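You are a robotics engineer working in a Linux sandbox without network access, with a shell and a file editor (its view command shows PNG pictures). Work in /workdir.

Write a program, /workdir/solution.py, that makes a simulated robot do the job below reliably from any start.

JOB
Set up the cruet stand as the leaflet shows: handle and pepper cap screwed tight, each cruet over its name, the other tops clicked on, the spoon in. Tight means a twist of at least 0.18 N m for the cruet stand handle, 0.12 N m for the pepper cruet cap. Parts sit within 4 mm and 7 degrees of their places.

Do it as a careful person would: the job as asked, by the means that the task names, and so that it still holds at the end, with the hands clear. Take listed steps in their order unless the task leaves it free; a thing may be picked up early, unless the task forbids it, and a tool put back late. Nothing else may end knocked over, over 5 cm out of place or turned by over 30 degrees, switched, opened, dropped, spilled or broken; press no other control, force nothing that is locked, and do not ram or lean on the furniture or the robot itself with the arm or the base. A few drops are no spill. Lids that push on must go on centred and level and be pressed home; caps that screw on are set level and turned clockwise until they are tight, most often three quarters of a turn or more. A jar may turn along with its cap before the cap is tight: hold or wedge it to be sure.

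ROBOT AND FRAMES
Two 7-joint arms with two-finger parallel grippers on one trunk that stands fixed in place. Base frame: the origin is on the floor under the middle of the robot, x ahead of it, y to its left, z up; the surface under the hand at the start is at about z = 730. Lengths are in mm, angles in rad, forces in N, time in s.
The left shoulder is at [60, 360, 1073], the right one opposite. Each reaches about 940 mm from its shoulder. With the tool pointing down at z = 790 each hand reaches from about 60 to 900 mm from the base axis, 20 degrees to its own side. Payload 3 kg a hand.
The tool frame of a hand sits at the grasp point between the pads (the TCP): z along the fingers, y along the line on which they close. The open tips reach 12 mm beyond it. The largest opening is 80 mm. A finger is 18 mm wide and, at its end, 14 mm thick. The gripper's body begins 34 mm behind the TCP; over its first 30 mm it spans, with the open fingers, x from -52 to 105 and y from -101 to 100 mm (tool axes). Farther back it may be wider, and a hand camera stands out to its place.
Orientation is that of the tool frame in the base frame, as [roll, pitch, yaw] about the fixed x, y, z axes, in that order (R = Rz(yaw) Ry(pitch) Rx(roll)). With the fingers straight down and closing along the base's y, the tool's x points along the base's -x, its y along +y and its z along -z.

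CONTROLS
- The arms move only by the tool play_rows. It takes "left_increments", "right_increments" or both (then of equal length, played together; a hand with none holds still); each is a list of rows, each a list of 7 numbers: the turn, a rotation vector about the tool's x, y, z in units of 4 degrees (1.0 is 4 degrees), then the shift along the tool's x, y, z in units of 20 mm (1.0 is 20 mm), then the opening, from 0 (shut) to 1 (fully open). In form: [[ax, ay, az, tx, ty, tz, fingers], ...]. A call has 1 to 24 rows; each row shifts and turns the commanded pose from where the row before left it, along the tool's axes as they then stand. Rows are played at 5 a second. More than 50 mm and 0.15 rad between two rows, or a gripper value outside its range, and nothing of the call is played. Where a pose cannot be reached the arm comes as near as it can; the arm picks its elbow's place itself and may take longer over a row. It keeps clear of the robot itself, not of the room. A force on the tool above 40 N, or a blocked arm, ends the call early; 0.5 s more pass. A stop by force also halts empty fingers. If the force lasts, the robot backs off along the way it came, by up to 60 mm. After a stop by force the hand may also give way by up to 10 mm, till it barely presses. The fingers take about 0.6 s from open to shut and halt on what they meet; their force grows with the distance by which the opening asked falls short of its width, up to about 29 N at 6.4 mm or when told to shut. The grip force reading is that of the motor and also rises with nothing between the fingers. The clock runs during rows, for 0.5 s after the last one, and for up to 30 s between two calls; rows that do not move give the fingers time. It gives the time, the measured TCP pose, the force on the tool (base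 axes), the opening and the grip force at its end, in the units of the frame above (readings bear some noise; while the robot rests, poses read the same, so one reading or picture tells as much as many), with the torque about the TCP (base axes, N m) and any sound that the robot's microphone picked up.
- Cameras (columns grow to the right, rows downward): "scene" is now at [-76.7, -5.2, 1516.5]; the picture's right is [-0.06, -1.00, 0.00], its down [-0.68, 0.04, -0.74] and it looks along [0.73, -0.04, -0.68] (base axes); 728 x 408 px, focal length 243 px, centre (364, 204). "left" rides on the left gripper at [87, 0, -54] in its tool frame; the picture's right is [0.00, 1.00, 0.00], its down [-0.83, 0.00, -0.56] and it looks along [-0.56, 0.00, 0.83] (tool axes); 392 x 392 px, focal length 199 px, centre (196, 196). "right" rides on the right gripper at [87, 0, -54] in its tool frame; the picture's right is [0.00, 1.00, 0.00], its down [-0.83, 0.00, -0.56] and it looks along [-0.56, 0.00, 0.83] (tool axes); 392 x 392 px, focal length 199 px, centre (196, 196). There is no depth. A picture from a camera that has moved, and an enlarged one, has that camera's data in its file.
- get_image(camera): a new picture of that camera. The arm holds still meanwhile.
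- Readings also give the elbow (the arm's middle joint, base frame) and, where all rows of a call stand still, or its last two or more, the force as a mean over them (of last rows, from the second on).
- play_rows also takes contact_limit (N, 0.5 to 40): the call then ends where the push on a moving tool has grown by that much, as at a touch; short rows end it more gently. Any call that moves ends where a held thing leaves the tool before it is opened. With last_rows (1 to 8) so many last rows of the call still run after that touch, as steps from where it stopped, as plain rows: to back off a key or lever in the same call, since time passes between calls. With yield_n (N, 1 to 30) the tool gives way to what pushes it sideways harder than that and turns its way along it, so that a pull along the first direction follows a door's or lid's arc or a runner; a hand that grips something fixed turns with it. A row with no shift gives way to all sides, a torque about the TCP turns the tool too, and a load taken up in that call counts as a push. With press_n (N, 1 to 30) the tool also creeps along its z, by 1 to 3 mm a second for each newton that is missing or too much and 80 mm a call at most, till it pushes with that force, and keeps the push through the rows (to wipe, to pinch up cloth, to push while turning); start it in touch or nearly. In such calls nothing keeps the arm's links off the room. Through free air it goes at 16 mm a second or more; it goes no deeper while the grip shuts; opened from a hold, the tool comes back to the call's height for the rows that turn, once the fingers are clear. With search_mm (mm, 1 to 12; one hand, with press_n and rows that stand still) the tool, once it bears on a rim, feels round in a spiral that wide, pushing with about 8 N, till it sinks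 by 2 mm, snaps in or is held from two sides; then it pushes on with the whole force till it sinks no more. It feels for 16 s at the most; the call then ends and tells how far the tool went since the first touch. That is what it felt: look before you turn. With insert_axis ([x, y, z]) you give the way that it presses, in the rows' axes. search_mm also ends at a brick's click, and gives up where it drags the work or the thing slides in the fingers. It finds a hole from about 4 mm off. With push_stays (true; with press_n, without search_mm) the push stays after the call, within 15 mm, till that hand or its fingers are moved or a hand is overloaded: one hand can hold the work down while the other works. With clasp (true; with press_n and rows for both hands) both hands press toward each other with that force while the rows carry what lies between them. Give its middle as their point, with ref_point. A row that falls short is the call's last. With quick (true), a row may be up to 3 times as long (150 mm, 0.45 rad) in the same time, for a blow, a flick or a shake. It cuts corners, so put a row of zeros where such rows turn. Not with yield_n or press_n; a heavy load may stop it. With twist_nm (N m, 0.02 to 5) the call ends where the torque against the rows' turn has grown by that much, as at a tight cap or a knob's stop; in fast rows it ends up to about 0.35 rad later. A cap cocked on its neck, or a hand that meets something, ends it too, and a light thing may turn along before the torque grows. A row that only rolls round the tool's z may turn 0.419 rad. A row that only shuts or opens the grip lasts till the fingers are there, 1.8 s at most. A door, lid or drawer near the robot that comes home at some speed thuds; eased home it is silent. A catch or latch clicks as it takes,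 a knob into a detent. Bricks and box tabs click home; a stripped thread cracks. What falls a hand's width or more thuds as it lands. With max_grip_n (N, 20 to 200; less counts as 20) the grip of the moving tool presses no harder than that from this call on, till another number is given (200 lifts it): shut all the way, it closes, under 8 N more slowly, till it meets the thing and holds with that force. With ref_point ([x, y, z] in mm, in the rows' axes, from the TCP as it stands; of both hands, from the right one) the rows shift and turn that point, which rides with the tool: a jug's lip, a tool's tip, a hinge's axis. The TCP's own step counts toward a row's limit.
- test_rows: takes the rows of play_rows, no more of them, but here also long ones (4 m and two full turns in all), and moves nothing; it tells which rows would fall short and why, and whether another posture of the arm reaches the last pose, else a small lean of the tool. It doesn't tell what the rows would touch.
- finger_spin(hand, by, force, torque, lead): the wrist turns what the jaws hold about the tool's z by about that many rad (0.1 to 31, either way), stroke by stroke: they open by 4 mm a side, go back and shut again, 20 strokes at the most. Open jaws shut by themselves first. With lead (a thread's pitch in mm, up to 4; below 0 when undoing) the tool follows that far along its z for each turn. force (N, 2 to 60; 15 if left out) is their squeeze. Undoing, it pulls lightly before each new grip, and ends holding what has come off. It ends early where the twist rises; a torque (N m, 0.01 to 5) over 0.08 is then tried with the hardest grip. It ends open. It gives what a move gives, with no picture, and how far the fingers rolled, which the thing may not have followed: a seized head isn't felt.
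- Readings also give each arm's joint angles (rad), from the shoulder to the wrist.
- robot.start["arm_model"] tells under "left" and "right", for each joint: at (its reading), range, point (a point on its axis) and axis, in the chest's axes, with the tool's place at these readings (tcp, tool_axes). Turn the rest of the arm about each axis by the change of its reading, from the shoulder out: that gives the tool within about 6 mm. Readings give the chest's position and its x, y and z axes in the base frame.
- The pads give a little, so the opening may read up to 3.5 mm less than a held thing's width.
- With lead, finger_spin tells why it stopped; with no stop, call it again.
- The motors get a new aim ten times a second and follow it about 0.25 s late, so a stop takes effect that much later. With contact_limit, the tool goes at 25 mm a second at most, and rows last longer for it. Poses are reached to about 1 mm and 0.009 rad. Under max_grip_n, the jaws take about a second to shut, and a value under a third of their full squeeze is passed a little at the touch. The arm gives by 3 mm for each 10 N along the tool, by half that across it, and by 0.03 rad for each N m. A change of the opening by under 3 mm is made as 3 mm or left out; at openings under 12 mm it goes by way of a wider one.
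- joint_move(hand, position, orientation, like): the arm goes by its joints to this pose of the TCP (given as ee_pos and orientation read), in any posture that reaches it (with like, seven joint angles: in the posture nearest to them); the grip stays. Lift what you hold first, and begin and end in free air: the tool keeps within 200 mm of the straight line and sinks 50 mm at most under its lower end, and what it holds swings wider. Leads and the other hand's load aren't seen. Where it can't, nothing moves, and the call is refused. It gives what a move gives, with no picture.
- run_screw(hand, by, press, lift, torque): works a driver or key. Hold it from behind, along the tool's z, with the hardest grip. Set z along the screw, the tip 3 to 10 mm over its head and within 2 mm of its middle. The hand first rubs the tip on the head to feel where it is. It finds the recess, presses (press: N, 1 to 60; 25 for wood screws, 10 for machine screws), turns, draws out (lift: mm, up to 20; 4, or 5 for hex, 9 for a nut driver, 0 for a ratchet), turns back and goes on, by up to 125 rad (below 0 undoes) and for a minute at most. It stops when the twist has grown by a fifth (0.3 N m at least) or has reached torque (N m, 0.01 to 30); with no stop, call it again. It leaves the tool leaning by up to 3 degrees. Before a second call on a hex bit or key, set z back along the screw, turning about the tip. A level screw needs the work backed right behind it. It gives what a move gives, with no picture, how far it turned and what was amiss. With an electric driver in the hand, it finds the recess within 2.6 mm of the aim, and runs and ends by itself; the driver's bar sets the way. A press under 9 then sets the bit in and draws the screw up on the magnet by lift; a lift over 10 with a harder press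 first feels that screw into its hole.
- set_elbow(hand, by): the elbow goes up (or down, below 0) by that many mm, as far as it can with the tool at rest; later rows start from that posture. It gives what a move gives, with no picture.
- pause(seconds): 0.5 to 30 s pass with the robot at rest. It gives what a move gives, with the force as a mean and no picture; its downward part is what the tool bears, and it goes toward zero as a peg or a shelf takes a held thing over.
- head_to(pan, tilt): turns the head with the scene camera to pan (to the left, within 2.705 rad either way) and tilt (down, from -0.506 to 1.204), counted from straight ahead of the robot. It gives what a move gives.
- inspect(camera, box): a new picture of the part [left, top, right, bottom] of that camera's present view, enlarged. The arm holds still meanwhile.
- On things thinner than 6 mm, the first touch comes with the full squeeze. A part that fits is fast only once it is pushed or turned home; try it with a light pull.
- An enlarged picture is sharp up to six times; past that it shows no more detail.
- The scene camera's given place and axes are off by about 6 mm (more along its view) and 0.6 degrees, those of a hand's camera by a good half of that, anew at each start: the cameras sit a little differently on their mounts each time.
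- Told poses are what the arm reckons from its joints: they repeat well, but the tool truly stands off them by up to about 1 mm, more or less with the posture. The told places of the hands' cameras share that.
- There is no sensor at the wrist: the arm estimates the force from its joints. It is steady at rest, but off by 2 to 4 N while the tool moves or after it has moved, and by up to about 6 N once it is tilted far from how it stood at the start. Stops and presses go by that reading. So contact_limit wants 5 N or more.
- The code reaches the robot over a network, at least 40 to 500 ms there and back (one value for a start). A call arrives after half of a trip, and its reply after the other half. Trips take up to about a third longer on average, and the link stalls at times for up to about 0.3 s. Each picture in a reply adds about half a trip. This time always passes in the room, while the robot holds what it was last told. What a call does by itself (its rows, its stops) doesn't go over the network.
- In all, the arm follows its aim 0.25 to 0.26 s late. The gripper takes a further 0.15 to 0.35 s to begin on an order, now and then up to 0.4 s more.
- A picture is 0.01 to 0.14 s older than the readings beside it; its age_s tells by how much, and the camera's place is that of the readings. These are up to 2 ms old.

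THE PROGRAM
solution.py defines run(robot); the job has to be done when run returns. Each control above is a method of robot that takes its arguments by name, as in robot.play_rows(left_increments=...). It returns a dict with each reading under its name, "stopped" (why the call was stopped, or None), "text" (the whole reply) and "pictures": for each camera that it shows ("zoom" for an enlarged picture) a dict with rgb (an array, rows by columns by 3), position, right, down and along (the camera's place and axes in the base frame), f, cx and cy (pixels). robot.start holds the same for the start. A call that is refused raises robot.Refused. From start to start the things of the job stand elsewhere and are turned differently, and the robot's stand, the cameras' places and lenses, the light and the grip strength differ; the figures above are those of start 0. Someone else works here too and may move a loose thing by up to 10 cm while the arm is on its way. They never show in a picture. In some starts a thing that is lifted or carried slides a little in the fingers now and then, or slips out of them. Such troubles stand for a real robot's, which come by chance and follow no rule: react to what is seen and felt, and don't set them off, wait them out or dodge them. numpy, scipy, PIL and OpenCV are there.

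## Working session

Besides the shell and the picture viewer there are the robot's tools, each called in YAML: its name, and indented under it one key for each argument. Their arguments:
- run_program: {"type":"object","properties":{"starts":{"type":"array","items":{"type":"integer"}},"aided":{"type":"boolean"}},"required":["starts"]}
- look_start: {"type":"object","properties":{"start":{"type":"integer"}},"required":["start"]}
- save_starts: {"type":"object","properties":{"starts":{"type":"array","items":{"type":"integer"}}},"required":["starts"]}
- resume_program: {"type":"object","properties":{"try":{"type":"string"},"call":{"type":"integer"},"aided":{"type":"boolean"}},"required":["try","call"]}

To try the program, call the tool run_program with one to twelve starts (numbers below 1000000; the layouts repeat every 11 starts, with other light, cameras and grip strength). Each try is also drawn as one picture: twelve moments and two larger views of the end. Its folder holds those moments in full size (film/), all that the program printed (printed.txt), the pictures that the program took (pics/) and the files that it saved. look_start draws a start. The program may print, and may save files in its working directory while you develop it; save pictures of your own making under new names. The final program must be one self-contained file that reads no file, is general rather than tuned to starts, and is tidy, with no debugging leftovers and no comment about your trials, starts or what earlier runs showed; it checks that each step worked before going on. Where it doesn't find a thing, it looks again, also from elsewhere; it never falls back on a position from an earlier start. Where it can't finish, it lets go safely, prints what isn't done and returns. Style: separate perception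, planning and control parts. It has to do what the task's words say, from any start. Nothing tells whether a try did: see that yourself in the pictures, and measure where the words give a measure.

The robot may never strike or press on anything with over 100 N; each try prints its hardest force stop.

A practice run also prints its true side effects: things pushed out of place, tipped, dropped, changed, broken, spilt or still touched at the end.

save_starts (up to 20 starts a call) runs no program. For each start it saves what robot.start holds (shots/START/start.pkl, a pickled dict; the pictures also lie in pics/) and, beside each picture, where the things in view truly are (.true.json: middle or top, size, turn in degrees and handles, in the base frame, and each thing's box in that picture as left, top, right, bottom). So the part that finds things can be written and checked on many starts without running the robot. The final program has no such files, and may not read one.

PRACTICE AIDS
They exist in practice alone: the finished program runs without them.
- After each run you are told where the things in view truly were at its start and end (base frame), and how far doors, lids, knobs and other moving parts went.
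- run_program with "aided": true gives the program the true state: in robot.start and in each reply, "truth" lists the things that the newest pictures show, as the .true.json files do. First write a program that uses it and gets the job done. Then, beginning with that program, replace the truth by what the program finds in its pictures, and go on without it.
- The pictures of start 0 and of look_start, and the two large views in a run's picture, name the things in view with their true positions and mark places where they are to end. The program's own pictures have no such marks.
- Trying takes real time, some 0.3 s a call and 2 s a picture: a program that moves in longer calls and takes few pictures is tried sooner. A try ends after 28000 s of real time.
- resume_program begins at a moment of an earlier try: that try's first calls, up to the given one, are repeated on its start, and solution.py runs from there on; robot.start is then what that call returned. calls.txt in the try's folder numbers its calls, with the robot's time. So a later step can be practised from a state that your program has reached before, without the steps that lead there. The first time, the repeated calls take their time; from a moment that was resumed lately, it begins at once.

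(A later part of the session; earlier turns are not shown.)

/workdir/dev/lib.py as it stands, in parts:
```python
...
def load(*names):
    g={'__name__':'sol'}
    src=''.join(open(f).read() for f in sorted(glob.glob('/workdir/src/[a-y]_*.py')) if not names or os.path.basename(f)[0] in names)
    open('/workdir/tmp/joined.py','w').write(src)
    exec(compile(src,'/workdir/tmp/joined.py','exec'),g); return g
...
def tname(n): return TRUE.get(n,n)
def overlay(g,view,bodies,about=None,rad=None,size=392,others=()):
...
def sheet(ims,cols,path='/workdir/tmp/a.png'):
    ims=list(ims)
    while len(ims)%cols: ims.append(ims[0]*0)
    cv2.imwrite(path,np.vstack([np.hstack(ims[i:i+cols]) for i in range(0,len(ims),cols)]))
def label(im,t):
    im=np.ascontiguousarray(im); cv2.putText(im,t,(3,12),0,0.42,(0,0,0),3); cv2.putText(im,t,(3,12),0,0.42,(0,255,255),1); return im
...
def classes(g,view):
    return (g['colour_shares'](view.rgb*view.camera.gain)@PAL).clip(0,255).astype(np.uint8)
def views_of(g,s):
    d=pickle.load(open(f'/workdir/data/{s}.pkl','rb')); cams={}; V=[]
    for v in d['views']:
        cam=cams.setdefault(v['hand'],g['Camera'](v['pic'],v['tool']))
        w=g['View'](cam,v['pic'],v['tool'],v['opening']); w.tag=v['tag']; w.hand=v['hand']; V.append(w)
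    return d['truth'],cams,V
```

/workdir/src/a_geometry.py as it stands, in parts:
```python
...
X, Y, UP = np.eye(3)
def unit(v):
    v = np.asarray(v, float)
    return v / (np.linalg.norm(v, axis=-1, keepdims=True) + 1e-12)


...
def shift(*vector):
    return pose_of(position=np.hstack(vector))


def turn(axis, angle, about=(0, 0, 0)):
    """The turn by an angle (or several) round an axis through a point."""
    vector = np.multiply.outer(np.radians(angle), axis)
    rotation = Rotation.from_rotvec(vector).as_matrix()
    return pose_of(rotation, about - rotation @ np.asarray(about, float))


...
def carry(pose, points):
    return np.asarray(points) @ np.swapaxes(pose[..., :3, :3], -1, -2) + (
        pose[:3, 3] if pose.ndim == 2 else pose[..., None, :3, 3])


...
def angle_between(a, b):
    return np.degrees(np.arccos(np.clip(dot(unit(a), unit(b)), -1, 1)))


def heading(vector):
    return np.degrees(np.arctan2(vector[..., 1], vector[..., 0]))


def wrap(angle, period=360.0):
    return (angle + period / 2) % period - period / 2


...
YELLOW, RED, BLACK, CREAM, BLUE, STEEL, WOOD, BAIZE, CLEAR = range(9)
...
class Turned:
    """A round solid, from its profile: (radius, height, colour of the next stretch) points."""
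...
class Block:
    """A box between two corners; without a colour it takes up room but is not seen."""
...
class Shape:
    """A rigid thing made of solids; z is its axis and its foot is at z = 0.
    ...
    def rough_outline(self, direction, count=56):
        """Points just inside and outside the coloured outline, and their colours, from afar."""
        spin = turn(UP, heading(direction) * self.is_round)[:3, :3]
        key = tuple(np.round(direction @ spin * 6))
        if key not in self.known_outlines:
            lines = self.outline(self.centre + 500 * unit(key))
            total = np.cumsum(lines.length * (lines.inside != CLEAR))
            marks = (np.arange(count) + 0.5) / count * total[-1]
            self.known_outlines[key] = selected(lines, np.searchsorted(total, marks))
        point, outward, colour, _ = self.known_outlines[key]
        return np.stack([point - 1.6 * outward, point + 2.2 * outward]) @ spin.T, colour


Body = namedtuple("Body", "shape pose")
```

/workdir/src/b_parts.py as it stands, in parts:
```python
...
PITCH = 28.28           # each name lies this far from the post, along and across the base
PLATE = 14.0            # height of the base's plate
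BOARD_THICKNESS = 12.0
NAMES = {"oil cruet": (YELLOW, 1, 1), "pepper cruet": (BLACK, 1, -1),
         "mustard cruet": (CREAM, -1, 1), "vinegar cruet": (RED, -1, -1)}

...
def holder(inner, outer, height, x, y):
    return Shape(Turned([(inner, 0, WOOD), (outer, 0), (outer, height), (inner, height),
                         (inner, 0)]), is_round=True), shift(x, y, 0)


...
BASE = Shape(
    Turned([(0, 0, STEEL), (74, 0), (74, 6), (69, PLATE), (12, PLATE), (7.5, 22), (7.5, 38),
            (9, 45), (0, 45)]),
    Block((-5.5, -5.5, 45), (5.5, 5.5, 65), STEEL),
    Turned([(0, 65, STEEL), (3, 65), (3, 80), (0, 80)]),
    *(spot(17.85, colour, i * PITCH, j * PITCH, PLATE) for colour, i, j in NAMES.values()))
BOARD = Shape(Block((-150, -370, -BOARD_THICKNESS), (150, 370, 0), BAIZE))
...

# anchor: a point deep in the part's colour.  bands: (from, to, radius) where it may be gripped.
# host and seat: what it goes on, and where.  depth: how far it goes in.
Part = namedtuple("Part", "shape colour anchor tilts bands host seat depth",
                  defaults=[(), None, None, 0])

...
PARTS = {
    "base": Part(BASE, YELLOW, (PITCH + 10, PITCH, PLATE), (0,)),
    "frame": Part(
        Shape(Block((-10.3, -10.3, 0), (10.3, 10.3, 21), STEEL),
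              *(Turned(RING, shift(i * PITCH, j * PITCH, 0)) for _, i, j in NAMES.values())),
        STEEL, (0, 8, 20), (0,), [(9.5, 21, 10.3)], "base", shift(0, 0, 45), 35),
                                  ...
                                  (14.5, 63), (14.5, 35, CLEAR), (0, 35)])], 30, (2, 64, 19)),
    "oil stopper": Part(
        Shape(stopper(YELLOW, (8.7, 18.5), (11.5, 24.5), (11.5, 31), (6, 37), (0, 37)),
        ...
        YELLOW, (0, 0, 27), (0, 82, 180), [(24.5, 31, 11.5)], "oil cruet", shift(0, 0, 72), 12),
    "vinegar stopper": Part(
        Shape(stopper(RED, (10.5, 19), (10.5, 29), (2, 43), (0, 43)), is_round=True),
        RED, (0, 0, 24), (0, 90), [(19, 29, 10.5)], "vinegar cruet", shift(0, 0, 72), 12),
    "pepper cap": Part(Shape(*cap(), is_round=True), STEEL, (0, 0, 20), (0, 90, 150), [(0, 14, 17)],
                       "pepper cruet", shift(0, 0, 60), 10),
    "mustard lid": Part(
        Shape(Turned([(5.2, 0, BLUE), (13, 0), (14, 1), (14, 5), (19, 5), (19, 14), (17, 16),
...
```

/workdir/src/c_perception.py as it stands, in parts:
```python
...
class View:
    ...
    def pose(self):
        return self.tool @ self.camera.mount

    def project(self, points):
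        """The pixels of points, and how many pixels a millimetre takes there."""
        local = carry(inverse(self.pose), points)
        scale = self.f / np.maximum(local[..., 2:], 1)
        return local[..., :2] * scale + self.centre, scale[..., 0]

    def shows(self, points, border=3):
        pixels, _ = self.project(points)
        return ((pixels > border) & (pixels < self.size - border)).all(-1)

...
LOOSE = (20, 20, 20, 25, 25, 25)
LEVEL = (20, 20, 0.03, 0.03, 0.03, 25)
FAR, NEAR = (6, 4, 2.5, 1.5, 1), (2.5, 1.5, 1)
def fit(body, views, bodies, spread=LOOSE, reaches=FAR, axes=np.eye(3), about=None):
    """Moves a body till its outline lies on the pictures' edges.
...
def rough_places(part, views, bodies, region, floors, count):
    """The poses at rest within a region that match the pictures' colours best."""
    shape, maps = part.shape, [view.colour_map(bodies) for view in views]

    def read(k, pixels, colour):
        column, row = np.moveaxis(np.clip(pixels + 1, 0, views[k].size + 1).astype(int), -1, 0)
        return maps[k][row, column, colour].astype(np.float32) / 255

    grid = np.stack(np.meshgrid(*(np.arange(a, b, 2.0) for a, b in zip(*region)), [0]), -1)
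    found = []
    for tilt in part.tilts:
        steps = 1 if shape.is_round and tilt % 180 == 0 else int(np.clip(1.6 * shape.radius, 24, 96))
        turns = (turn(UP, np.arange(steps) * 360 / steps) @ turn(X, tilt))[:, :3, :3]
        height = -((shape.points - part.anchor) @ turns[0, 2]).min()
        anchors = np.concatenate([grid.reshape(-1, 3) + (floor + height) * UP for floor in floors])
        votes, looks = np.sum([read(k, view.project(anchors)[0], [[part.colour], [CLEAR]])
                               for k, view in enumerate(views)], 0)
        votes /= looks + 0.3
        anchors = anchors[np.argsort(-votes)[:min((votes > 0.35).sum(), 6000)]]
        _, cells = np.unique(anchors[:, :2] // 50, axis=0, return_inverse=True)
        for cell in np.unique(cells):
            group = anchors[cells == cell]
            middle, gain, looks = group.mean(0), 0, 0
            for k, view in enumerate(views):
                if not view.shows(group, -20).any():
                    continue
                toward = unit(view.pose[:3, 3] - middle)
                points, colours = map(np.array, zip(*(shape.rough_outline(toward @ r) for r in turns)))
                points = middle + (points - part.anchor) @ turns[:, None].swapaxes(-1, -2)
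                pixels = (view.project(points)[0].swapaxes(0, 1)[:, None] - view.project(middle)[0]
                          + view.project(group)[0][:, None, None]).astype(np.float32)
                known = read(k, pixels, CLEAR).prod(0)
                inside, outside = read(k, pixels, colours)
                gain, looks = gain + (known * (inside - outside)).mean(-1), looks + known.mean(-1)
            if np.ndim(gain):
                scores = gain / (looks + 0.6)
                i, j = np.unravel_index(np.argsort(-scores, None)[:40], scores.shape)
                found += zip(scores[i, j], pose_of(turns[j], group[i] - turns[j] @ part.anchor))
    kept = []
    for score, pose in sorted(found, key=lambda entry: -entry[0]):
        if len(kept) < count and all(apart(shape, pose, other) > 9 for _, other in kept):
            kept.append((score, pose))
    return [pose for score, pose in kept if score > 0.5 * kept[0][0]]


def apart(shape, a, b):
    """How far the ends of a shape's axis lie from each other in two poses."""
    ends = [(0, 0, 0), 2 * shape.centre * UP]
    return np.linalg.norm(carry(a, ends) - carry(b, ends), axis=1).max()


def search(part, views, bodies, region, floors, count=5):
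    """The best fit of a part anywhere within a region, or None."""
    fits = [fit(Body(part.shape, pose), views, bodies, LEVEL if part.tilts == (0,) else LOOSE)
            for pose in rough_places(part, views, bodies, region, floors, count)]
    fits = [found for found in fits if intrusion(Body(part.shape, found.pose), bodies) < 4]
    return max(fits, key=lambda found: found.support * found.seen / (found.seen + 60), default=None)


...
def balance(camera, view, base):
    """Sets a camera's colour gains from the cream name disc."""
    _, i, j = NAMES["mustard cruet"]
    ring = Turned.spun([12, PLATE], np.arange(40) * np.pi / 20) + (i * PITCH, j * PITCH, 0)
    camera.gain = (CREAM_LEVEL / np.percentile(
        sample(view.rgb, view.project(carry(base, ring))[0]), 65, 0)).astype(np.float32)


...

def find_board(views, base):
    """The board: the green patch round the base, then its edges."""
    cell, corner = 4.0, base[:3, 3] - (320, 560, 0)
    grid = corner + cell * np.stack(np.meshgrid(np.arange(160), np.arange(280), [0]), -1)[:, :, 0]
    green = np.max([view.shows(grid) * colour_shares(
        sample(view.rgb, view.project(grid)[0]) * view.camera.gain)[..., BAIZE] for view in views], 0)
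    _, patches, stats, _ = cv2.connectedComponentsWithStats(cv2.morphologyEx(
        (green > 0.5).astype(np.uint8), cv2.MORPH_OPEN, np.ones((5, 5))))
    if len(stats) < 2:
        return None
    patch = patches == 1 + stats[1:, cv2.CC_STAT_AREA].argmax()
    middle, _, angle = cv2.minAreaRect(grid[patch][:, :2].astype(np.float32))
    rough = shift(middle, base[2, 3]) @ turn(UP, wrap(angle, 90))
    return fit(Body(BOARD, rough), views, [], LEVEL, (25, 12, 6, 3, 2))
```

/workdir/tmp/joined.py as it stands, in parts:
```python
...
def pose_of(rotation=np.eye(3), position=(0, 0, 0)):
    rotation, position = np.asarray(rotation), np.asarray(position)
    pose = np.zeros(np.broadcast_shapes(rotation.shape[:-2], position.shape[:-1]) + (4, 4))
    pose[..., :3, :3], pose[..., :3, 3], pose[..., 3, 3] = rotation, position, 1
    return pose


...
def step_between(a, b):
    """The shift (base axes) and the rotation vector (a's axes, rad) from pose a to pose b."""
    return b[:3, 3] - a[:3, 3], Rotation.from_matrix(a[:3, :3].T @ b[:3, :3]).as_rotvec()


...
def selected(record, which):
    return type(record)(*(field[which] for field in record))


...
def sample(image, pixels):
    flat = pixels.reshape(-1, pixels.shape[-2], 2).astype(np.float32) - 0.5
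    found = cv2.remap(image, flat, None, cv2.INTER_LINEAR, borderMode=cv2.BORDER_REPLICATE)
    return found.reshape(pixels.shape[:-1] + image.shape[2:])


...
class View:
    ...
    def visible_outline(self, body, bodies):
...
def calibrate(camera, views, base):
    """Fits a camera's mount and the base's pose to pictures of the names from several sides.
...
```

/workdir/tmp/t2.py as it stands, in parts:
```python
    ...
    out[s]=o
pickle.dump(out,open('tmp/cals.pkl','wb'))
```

```bash
cd /workdir; python3 - <<'E'
p='src/c_perception.py'; s=open(p).read()
s=s[:s.index('def find_board')]
s=s.replace("np.arange(a, b, 2.0) for a, b","np.arange(a, b, 2.0 * grain) for a, b")
s=s.replace("    shape, maps = part.shape, [view","    shape, grain, maps = part.shape, part.grain, [view")
s=s.replace('''        votes, looks = np.sum([read(k, view.project(anchors)[0], [[part.colour], [CLEAR]])
                               for k, view in enumerate(views)], 0)
        votes /= looks + 0.3
        anchors = anchors[np.argsort(-votes)[:min((votes > 0.35).sum(), 6000)]]
''','''        if grain == 1:
            votes, looks = np.sum([read(k, view.project(anchors)[0], [[part.colour], [CLEAR]])
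                                   for k, view in enumerate(views)], 0)
            votes /= looks + 0.3
            anchors = anchors[np.argsort(-votes)[:min((votes > 0.35).sum(), 6000)]]
''')
s=s.replace("if not view.shows(group, -20).any():","if not view.shows(group, -shape.radius * view.project(middle)[1]).any():")
s=s.replace('''                points, colours = map(np.array, zip(*(shape.rough_outline(toward @ r) for r in turns)))
                points = middle + (points - part.anchor) @ turns[:, None].swapaxes(-1, -2)
                pixels = (view.project(points)[0].swapaxes(0, 1)[:, None] - view.project(middle)[0]
                          + view.project(group)[0][:, None, None]).astype(np.float32)
''','''                points, outward, colours = map(
                    np.array, zip(*(shape.rough_outline(toward @ r) for r in turns)))
                points = np.stack([points + side * grain * outward for side in (-1.6, 2.2)])
                pixels = view.project(middle + (points - part.anchor) @ turns.swapaxes(1, 2))[0]
                moves = view.project(group)[0] - view.project(middle)[0]
                pixels = (pixels[:, None] + moves[:, None, None]).astype(np.float32)
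''')
s=s.replace("apart(shape, pose, other) > 9 for","apart(shape, pose, other) > 9 * grain for")
s=s.replace('''    fits = [fit(Body(part.shape, pose), views, bodies, LEVEL if part.tilts == (0,) else LOOSE)
''','''    fits = [fit(Body(part.shape, pose), views, bodies, LEVEL if part.tilts == (0,) else LOOSE,
                (3 * part.grain, *FAR))
''')
open(p,'w').write(s)
p='src/a_geometry.py'; s=open(p).read()
s=s.replace('"""Points just inside and outside the coloured outline, and their colours, from afar."""','"""Evenly spread points of the coloured outline from afar; kept for the next time."""')
s=s.replace("return np.stack([point - 1.6 * outward, point + 2.2 * outward]) @ spin.T, colour","return point @ spin.T, outward @ spin.T, colour")
s=s.replace("self.centre + 500 * unit(key)","self.centre + 2000 * unit(key)")
open(p,'w').write(s)
p='src/b_parts.py'; s=open(p).read()
s=s.replace('''host seat depth",
                  defaults=[(), None, None, 0])''','''host seat depth grain",
                  defaults=[(), None, None, 0, 1])''')
i=s.index('BOARD = '); j=s.index('# anchor:')
s=s[:i]+'''BOARD = Shape(Block((-150, -370, 0), (150, 370, BOARD_THICKNESS), BAIZE))
HOLDERS = Shape(holder(6.5, 14, 12, -55, 150), holder(6.5, 14, 12, -55, 225),
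                holder(14.5, 20, 8, -57, -150), holder(5.3, 13, 44, -45, -315),
                holder(0, 2.5, 14, 100, -145))
LEAFLET = Shape(*(Block((0, -210, 0), (thickness, 210, length), colour,
                        turn(UP, side) @ shift(-96.5, 0, 0) @ turn(Y, 20))
                  for side in (0, 180) for thickness, length, colour in ((1, 282, CREAM), (20, 255, None))))

'''+s[j:]
s=s.replace('''    return Shape(Turned([(inner, 0, WOOD), (outer, 0), (outer, height), (inner, height),
                         (inner, 0)]), is_round=True), shift(x, y, 0)''','''    return Turned([(inner, 0, WOOD), (outer, 0), (outer, height), (inner, height), (inner, 0)],
                  shift(x, y, BOARD_THICKNESS))''')
s=s.replace('''    "base": Part(''','''    "board": Part(BOARD, BAIZE, (0, 0, 0), (0,), grain=7),
    "leaflet": Part(LEAFLET, CREAM, (-96.5, 0, 0), (0,), grain=6),
    "base": Part(''')
s=s.replace("j * PITCH, PLATE) for colour","j * PITCH, PLATE + 0.3) for colour")
open(p,'w').write(s)
E
cat > tmp/t3.py <<'E'
import sys; sys.path.insert(0,'dev'); from lib import *
g=load('a','b','c'); globals().update(g)
cals=pickle.load(open('tmp/cals.pkl','rb')); res={}
for s in map(int,sys.argv[1:]):
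    T,cams,V=views_of(g,s); t0=time.time()
    for h in cams: cams[h].mount,cams[h].gain,B=cals[s][h]
    F=[v for v in V if v.tag=='first']; S=[v for v in V if v.tag=='survey']
    W={}; o=[]
    z=B[2,3]-12
    f=search(PARTS['board'],F,[],(B[:2,3]-110,B[:2,3]+110),[z],2); P=f.pose; P=P@turn(UP,180*(P[0,0]<0)); W['board']=Body(BOARD,P); W['holders']=Body(HOLDERS,P); c=P[:2,3]
    o.append('board %s %.2f %.0fs'%((c-T[tname('board')]['centre'][:2]).round(),f.support,time.time()-t0)); t0=time.time()
    f=search(PARTS['leaflet'],F+S,[],(c+(170,-200),c+(330,200)),[z],3); W['leaflet']=Body(LEAFLET,f.pose)
    o.append('leaflet %s %.0f %.2f %.0fs'%((f.pose[:2,3]-T[tname('leaflet')]['centre'][:2]).round(),wrap(heading(f.pose[:3,0])-T[tname('leaflet')]['yaw']-90,180),f.support,time.time()-t0))
    W['base']=Body(BASE,B)
    for n in ['frame','mustard cruet','mustard lid','oil stopper','vinegar stopper','oil cruet','vinegar cruet','pepper cruet','handle','pepper cap','spoon']:
        t0=time.time(); part=PARTS[n]
        others=[b for k,b in W.items() if k!='board']
        f=search(part,S,others,(c-(230,480),c+(260,480)),[z,z+6,z+12,z+17])
        if f is None: o.append(n+' NONE'); continue
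        W[n]=Body(part.shape,f.pose); t=T[tname(n)]
        e=carry(f.pose,part.shape.centre)-t['centre']
        o.append('%s %s t%+.0f %.2f %.0fs'%(n.replace(' cruet','').replace('mustard ','').replace(' stopper','St'),e.round(1),angle_between(f.pose[:3,2],UP)-t['tilt'],f.support,time.time()-t0))
    print(s,' | '.join(o),flush=True)
    pickle.dump({k:b.pose for k,b in W.items()},open(f'tmp/w{s}.pkl','wb'))
E
export OMP_NUM_THREADS=1 OPENBLAS_NUM_THREADS=1; (python3 tmp/t3.py 0 2 4 > tmp/o1 2>&1 & python3 tmp/t3.py 1 3 6 > tmp/o2 2>&1; wait); cat tmp/o1 tmp/o2
```

```text
0 board [-0. -0.] 0.69 1s | leaflet [-2.  1.] 1 0.75 8s | frame [-0.9  0.5  1.6] t+0 0.59 19s | mustard [ 1.1  0.2 -1.9] t+0 0.64 11s | lid [-0.7  0.3  3.1] t+5 0.73 5s | oilSt [-0.   0.7  0.2] t+1 0.60 8s | vinegarSt [ 0.2  0.9 -0.1] t-2 0.71 6s | oil [-0.   0.3 -2. ] t+1 0.30 15s | vinegar [ 0.6  0.5 -0.5] t+0 0.23 9s | pepper [ 1.1 -0.4  0.5] t+7 0.14 9s | handle [-1.5  0.2  1.6] t+0 0.67 15s | pepper cap [-0.6 -3.2  5. ] t+94 0.40 11s | spoon [-0.4 -0.4 -0.2] t-1 0.81 8s
2 board [1. 1.] 0.78 1s | leaflet [-1.  0.] 0 0.78 7s | frame [-1.   0.3  5.9] t+0 0.68 17s | mustard [-200.9 -443.7    7.2] t-2 0.34 12s | lid [-1.4 -0.4 -0.5] t+12 0.60 4s | oilSt [-0.3  0.3  0.1] t-1 0.63 8s | vinegarSt [-0.4  0.3  0.1] t-2 0.79 7s | oil [0.5 0.2 0.4] t+0 0.31 14s | vinegar [ 0.4  0.5 -0.1] t+0 0.24 9s | pepper [-274.6 -595.1   -6.8] t+90 0.06 8s | handle NONE | pepper cap [-0.9  1.2 -6.3] t+90 0.39 14s | spoon [ 0.1 -0.2  1.1] t-1 0.77 10s
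4 board [ 0. -0.] 0.82 1s | leaflet [-260. -201.] 19 0.09 10s | frame [-21.4 478.   -4.5] t+0 0.08 21s | mustard [ -9.3 232.  -24.5] t+99 0.28 12s | mustard lid NONE | oilSt [0.9 0.6 0.4] t+0 0.64 7s | vinegarSt [ 0.3 -0.3  1.4] t-0 0.82 6s | oil [11.4 -1.6  3. ] t-4 0.23 11s | vinegar [-20.6  13.3 -18.9] t+84 0.12 9s | pepper [-267.  -673.5   10.3] t+1 0.08 6s | handle [-270.1  -14.8  -14.7] t+21 0.22 14s | pepper cap [-0.5  3.8  3.5] t+88 0.53 11s | spoon [172.3 399.   14.4] t+23 0.18 9s
1 board [0. 0.] 0.69 1s | leaflet [  4. 106.] -48 0.13 10s | frame [0.7 0.8 1. ] t+0 0.58 24s | mustard [-103.3 -303.   -21. ] t+94 0.36 14s | lid [-0.8 -2.2  3.3] t+25 0.59 5s | oilSt [-0.4 -0.   1.6] t+1 0.50 8s | vinegarSt [0.1 0.  2.6] t+2 0.66 7s | oil [-1.4  3.3 -1.3] t-9 0.22 14s | vinegar [-0.2  0.8  0.5] t+1 0.22 11s | pepper [1.3 1.3 1.4] t+1 0.12 6s | handle NONE | pepper cap [107.3 385.9   1.3] t+82 0.33 13s | spoon [42.6 93.3 10.8] t-11 0.53 9s
3 board [ 1. -1.] 0.65 1s | leaflet [ 3. -4.] -0 0.56 7s | frame [-0.3 -1.2  0.5] t+0 0.51 20s | mustard [  6.9   9.  -18.1] t+90 0.32 11s | lid [0.6 0.2 5. ] t+154 0.56 7s | oilSt [2.  0.7 3.4] t-2 0.44 8s | vinegarSt [-0.1  0.5  5.9] t-3 0.60 5s | oil [ 1.3 -0.6  4.8] t+1 0.27 16s | vinegar [2.8 0.4 3.2] t+3 0.20 9s | pepper [-339.6 -577.9  -37.6] t+94 0.08 7s | handle [-0.4 -3.5 -0.8] t+1 0.50 17s | pepper cap [-1.3  0.5 -6.9] t+96 0.38 13s | spoon [-1.  -1.2 -1.6] t-2 0.71 8s
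6 board [-0. -1.] 0.83 1s | leaflet [-4.  8.] -1 0.65 8s | frame [-0.7 -0.8  5.5] t+0 0.53 19s | mustard [ 0.1 -0.3  0.3] t+1 0.62 12s | lid [-0.5 -0.6  0.4] t+16 0.46 6s | oilSt [ 0.2 -0.3  0.2] t+1 0.62 8s | vinegarSt [ 0.3 -0.1  0.4] t-1 0.75 5s | oil [ 0.2 -0.3  0.7] t+1 0.33 14s | vinegar [ 0.5 -0.3 -0.6] t+0 0.24 7s | pepper [-310.9 -652.8    8.3] t+7 0.09 7s | handle [ 0.3 -1.8 -0.3] t+3 0.66 17s | pepper cap [-0.9 -4.1  4.9] t+91 0.43 13s | spoon [ 1.  -0.8 -0.5] t+4 0.55 9s
```

```bash
cd /workdir; cat >> dev/lib.py <<'E'
def true_pose(g,T,n,guess=None):
    t=T[tname(n)]; sh=g['PARTS'][n].shape
    if t['tilt']<3: R=g['turn'](g['UP'],t['yaw'])
    else: R=g['placed'](guess,(0,0,0))
    P=g['placed'](R,np.array(t['centre'],float)-g['carry'](R,sh.centre))
    if t['tilt']<3: P[2,3]=741.7
    return P
E
cat > tmp/t4.py <<'E'
import sys; sys.path.insert(0,'dev'); from lib import *
g=load('a','b','c'); globals().update(g)
cals=pickle.load(open('tmp/cals.pkl','rb')); ims=[]
for a in sys.argv[1:]:
    s,n=a.split(':'); s=int(s)
    T,cams,V=views_of(g,s)
    for h in cams: cams[h].mount,cams[h].gain,B=cals[s][h]
    sh=PARTS[n].shape; P=true_pose(g,T,n,pickle.load(open(f'tmp/w{s}.pkl','rb')).get(n) if os.path.exists(f'tmp/w{s}.pkl') else None); c=carry(P,sh.centre)
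    S=[v for v in V if v.tag=='survey' and v.shows(c,20)]
    for v in (S[0],S[-1]):
        ims.append(label(overlay(g,v,[Body(sh,P)],c,sh.radius+4,260),a))
    w=S[-1]; keep=w.rgb; w.rgb=classes(g,w)[...,::-1]/w.camera.gain
    ims.append(overlay(g,w,[],c,sh.radius+4,260)); w.rgb=keep
sheet(ims,6)
E
python3 tmp/t4.py "0:mustard cruet" "3:mustard cruet" "0:pepper cruet" "2:pepper cruet" "3:pepper cruet" "0:pepper cap" "2:pepper cap" "0:mustard lid" "2:frame" "6:frame" "0:oil cruet" "2:vinegar cruet"
```

```text
(no output)
```

View /workdir/tmp/a.png

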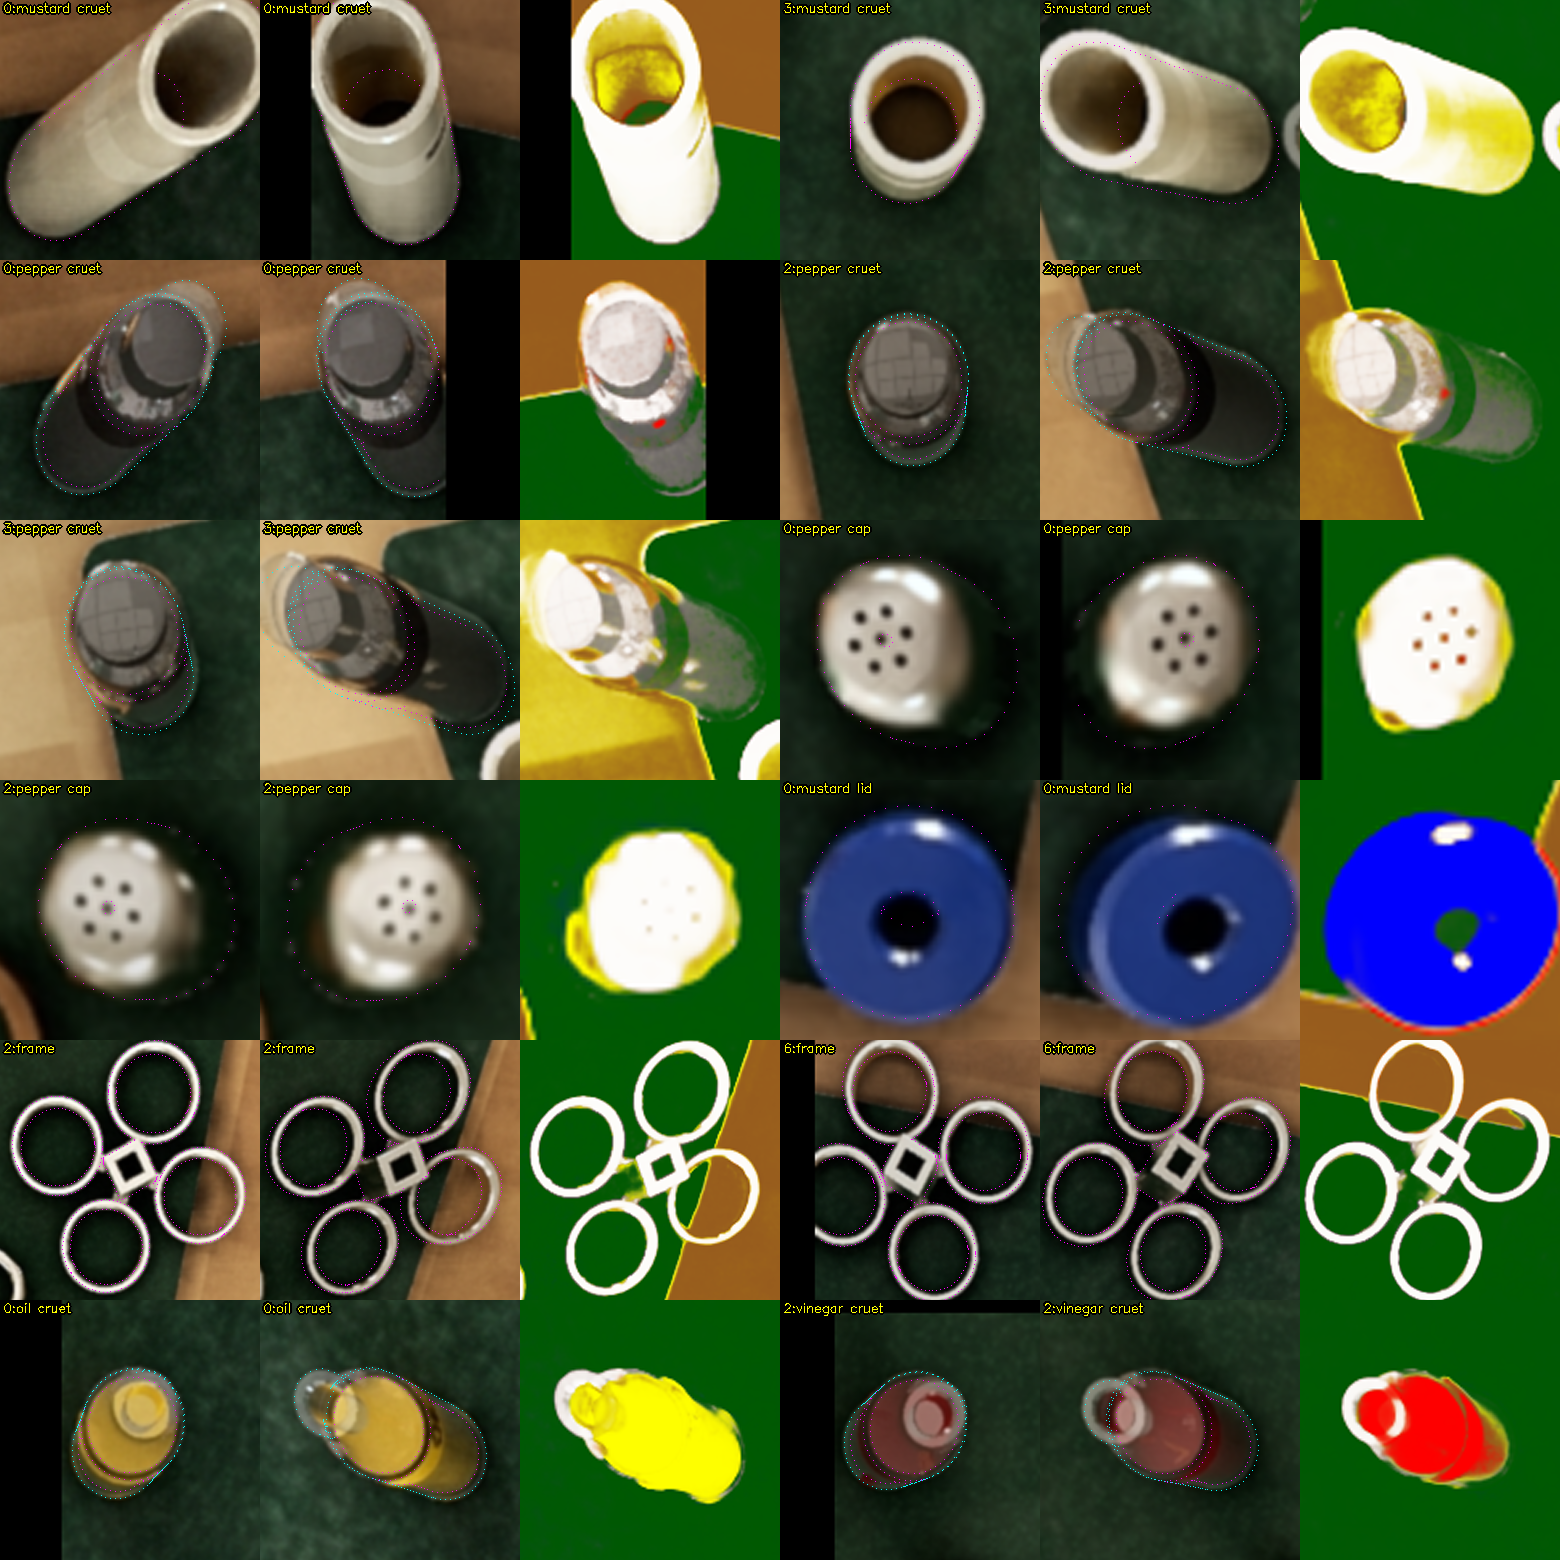

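```bash
cd /workdir; cat > tmp/t2.py <<'E'
import sys; sys.path.insert(0,'dev'); from lib import *
g=load('a','b','c'); globals().update(g)
old=pickle.load(open('tmp/cals.pkl','rb')); out={}
for s in range(11):
    T,cams,V=views_of(g,s); o={}
    for h in cams:
        cams[h].mount,cams[h].gain,B=old[s][h]
        C=[v for v in V if v.tag=='cal' and v.hand==h]
        if s==1 and h=='left': C=C[:3]
        S=[v for v in V if v.tag=='survey' and v.hand==h and v.shows(B[:3,3],-20)][:2]
        def off(vs): return ' '.join(str((fit(Body(BASE,B),[v],[],LEVEL).pose[:2,3]-B[:2,3]).round(1)) for v in vs)
        a=off(S[-1:])
        B,mis=calibrate(cams[h],C+S,B); m,r=step_between(cams[h].told,cams[h].mount)
        o[h]=(cams[h].mount,cams[h].gain,B)
        print(s,h[0],B[:3,3]-[*T['cruet stand base']['centre'][:2],741.7],heading(B[:3,0]).round(1),'mis %.2f'%mis,np.degrees(r),a,'->',off(S[-1:]))
    out[s]=o
pickle.dump(out,open('tmp/cals.pkl','wb'))
E
export OMP_NUM_THREADS=1 OPENBLAS_NUM_THREADS=1; python3 tmp/t2.py
```

```text
0 l [-0.11 -0.13  0.21] -1.3 mis 1.55 [-0.04  0.16  0.06] [0.9 0.4] -> [ 0.1 -0.4]
0 r [-0.36  0.29  1.01] -1.4 mis 1.61 [0.04 0.17 0.35] [ 0.6 -1.4] -> [ 0.2 -0. ]
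1 l [ 67.74 -17.12   3.58] 2.8 mis 1.58 [ 0.17 -0.5   0.41] [ 1.9 -1.8] -> [ 0.1 -0.8]
1 r [0.38 0.13 0.57] 1.3 mis 1.20 [-0.17 -0.38 -0.07] [-3.3  0.3] -> [-0.5  0.4]
2 l [ 0.55  0.62 -0.13] 0.1 mis 2.03 [ 0.27 -0.07  0.11] [-0.9 -1.1] -> [ 0.  -1.2]
2 r [ 0.44 -0.17  0.38] 0.1 mis 1.06 [ 0.05 -0.24 -0.03] [0.3 0.9] -> [-0.   0.5]
3 l [0.59 0.95 1.06] -0.1 mis 2.57 [ 0.31 -0.29  0.46] [-1.9 -4.9] -> [-0.1 -0.8]
3 r [ 0.16  0.03 -0.03] 0.1 mis 0.79 [ 0.43 -0.01 -0.21] [3.5 0.9] -> [0.  0.1]
4 l [ 0.36 -0.53  1.49] 0.1 mis 1.70 [-0.34  0.26 -0.15] [-1.   0.7] -> [-0.  -0.4]
4 r [ 0.19 -0.21  0.91] -0.1 mis 0.92 [ 0.03  0.16 -0.05] [-0.1 -2.8] -> [ 0.2 -0.1]
5 l [-0.72  0.25  1.3 ] 1.5 mis 0.96 [ 0.01  0.08 -0.17] [-0.3 -0.7] -> [-0.2 -0.6]
5 r [-0.41 -0.54  0.31] 1.7 mis 1.25 [ 0.33  0.52 -0.31] [2.5 0.6] -> [0.1 0.3]
6 l [ 0.25 -0.11  0.33] -0.2 mis 1.81 [0.13 0.31 0.21] [ 0.  -1.1] -> [-0.  -0.7]
6 r [ 0.31  0.11 -0.01] -0.1 mis 0.60 [-0.13 -0.35 -0.13] [ 0.3 -1.6] -> [ 0.3 -0.1]
7 l [ 0.26 -0.14  0.08] 0.1 mis 2.10 [-0.28  0.1  -0.02] [-2.1  0.3] -> [-0.2 -0.1]
7 r [ 0.31 -0.41 -0.27] -0.0 mis 1.75 [ 0.36 -0.49 -0.26] [-0.8  0.3] -> [-0.1  0.3]
8 l [ 0.18 -0.01  0.27] 0.1 mis 1.30 [-0.04 -0.18 -0.32] [2.4 1.1] -> [ 0.1 -0.3]
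8 r [0.   0.12 1.12] 0.2 mis 1.45 [ 0.04  0.26 -0.38] [2.3 0. ] -> [0.1 0.2]
9 l [-0.42 -1.2   0.92] 0.6 mis 1.89 [ 0.04  0.08 -0.36] [-2.7 -0.4] -> [-0.2 -0.8]
9 r [-0.66  0.39  1.17] 0.7 mis 1.37 [ 0.5  -0.03 -0.26] [0.2 0.2] -> [0.  0.4]
10 l [-0.06 -0.41  0.29] 0.1 mis 1.71 [-0.03 -0.51 -0.37] [ 0.9 -1.6] -> [-0.2 -0.9]
10 r [ 0.56  1.31 -0.67] 0.7 mis 2.16 [ 0.61  0.3  -0.94] [ 8.1 -0.4] -> [0.1 0.2]
```

```bash
cd /workdir; cat > tmp/t5.py <<'E'
import sys; sys.path.insert(0,'dev'); from lib import *
g=load('a','b','c'); globals().update(g)
cals=pickle.load(open('tmp/cals.pkl','rb')); D={}
for s in range(11):
    T,cams,V=views_of(g,s)
    for h in cams: cams[h].mount,cams[h].gain,B=cals[s][h]
    W=pickle.load(open(f'tmp/w{s}.pkl','rb')) if os.path.exists(f'tmp/w{s}.pkl') else {}
    S=[v for v in V if v.tag=='survey']
    for n in list(PARTS)[2:]:
        t=T[tname(n)]; sh=PARTS[n].shape
        if n=='base': P=B
        elif t['tilt']<3: P=true_pose(g,T,n)
        elif n in W and np.linalg.norm(carry(W[n],sh.centre)-t['centre'])<4.5: P=W[n]
        else: continue
        for v in S:
            if not v.shows(carry(P,sh.centre),10): continue
            L=v.visible_outline(Body(sh,P),[])
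            if n=='base': L=selected(L,L.inside<CREAM)
            L=selected(L,L.inside!=CLEAR)
            if n in('frame','handle','pepper cap') or not len(L.point): continue
            px=sample(v.rgb,v.project(carry(P,L.point-2.5*L.outward))[0])*v.camera.gain
            for c in set(L.inside): D.setdefault(f'{n}{c}',[]).append(px[L.inside==c])
    Bd=pose_of(position=[*T[tname('board')]['centre'][:2],742]); rng=np.random.default_rng(0)
    for v in S:
        p=carry(Bd,rng.uniform([-135,-350,0],[135,350,0],(300,3))); p=p[v.shows(p)]
        if len(p): D.setdefault('baize',[]).append(sample(v.rgb,v.project(p)[0])*v.camera.gain)
        p=rng.uniform([-200,-480,-12],[220,480,-12],(400,3)); p=carry(Bd,p[(abs(p[:,0])>170)|(abs(p[:,1])>395)]); p=p[v.shows(p)]
        if len(p): D.setdefault('wood',[]).append(sample(v.rgb,v.project(p)[0])*v.camera.gain)
ims=[]
for k,v in D.items():
    x=np.log(np.concatenate(v)+12); F=np.stack([x.mean(1),x[:,0]-x[:,1],x[:,1]-x[:,2]],1)
    print(k,len(F),*np.percentile(F,[5,16,50,84,95],axis=0).T)
    H=np.histogram2d(F[:,2],F[:,1],130,[[-1.2,2.05],[-1.2,2.05]])[0][::-1]
    im=cv2.resize(cv2.applyColorMap((255*(H/H.max())**.4).astype(np.uint8),cv2.COLORMAP_JET),None,fx=2.4,fy=2.4,interpolation=0)
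    for t in (0,.5,1): im[:,int((t+1.2)*96)]//=2; im[int((2.05-t)*96)]//=2
    ims.append(label(im,k))
sheet(ims,5)
E
python3 tmp/t5.py
```

```text
base0 2789 [4.57 4.65 4.77 4.97 5.2 ] [0.04 0.15 0.19 0.23 0.26] [0.09 1.07 1.29 1.41 1.48]
base1 3884 [3.6  3.77 3.94 4.17 4.4 ] [0.27 0.95 1.19 1.31 1.39] [-0.02  0.01  0.06  0.11  0.17]
base2 2682 [3.31 3.5  3.73 4.04 5.12] [0.02 0.04 0.07 0.11 0.15] [0.01 0.04 0.08 0.12 0.15]
oil cruet0 3687 [3.8  4.1  4.6  4.97 5.15] [-0.11  0.08  0.16  0.22  0.27] [0.35 0.51 0.75 0.99 1.35]
vinegar cruet1 3667 [3.51 3.78 4.24 4.67 4.9 ] [-0.27  0.08  0.35  0.61  0.95] [0.04 0.07 0.16 0.27 0.32]
pepper cruet2 3328 [3.14 3.59 4.08 4.68 4.88] [-0.22 -0.12  0.03  0.11  0.24] [0.03 0.07 0.14 0.25 0.35]
mustard cruet3 3065 [3.84 4.57 5.16 5.47 5.6 ] [-0.    0.01  0.03  0.1   0.3 ] [0.03 0.06 0.16 0.26 0.68]
oil stopper0 991 [4.18 4.53 4.94 5.14 5.32] [0.07 0.1  0.14 0.22 0.27] [0.61 0.81 1.03 1.34 1.53]
vinegar stopper1 1136 [3.41 3.85 4.41 4.74 5.08] [0.42 0.72 1.12 1.43 1.62] [0.02 0.05 0.11 0.18 0.25]
mustard lid4 2309 [3.26 3.96 4.56 4.83 5.05] [-0.45 -0.33 -0.21 -0.12 -0.06] [-0.68 -0.58 -0.47 -0.35 -0.3 ]
spoon3 675 [4.51 4.87 5.17 5.3  5.36] [0.04 0.05 0.06 0.08 0.1 ] [0.13 0.14 0.18 0.23 0.26]
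spoon5 672 [4.19 4.71 5.15 5.34 5.41] [-0.01  0.02  0.03  0.07  0.09] [0.05 0.06 0.09 0.15 0.2 ]
baize 12566 [3.34 3.65 3.94 4.54 5.36] [-0.49 -0.44 -0.36  0.02  0.14] [0.04 0.15 0.28 0.34 0.39]
wood 3623 [4.58 4.74 4.92 5.11 5.24] [0.15 0.2  0.26 0.3  0.33] [0.3  0.35 0.39 0.43 0.45]
```

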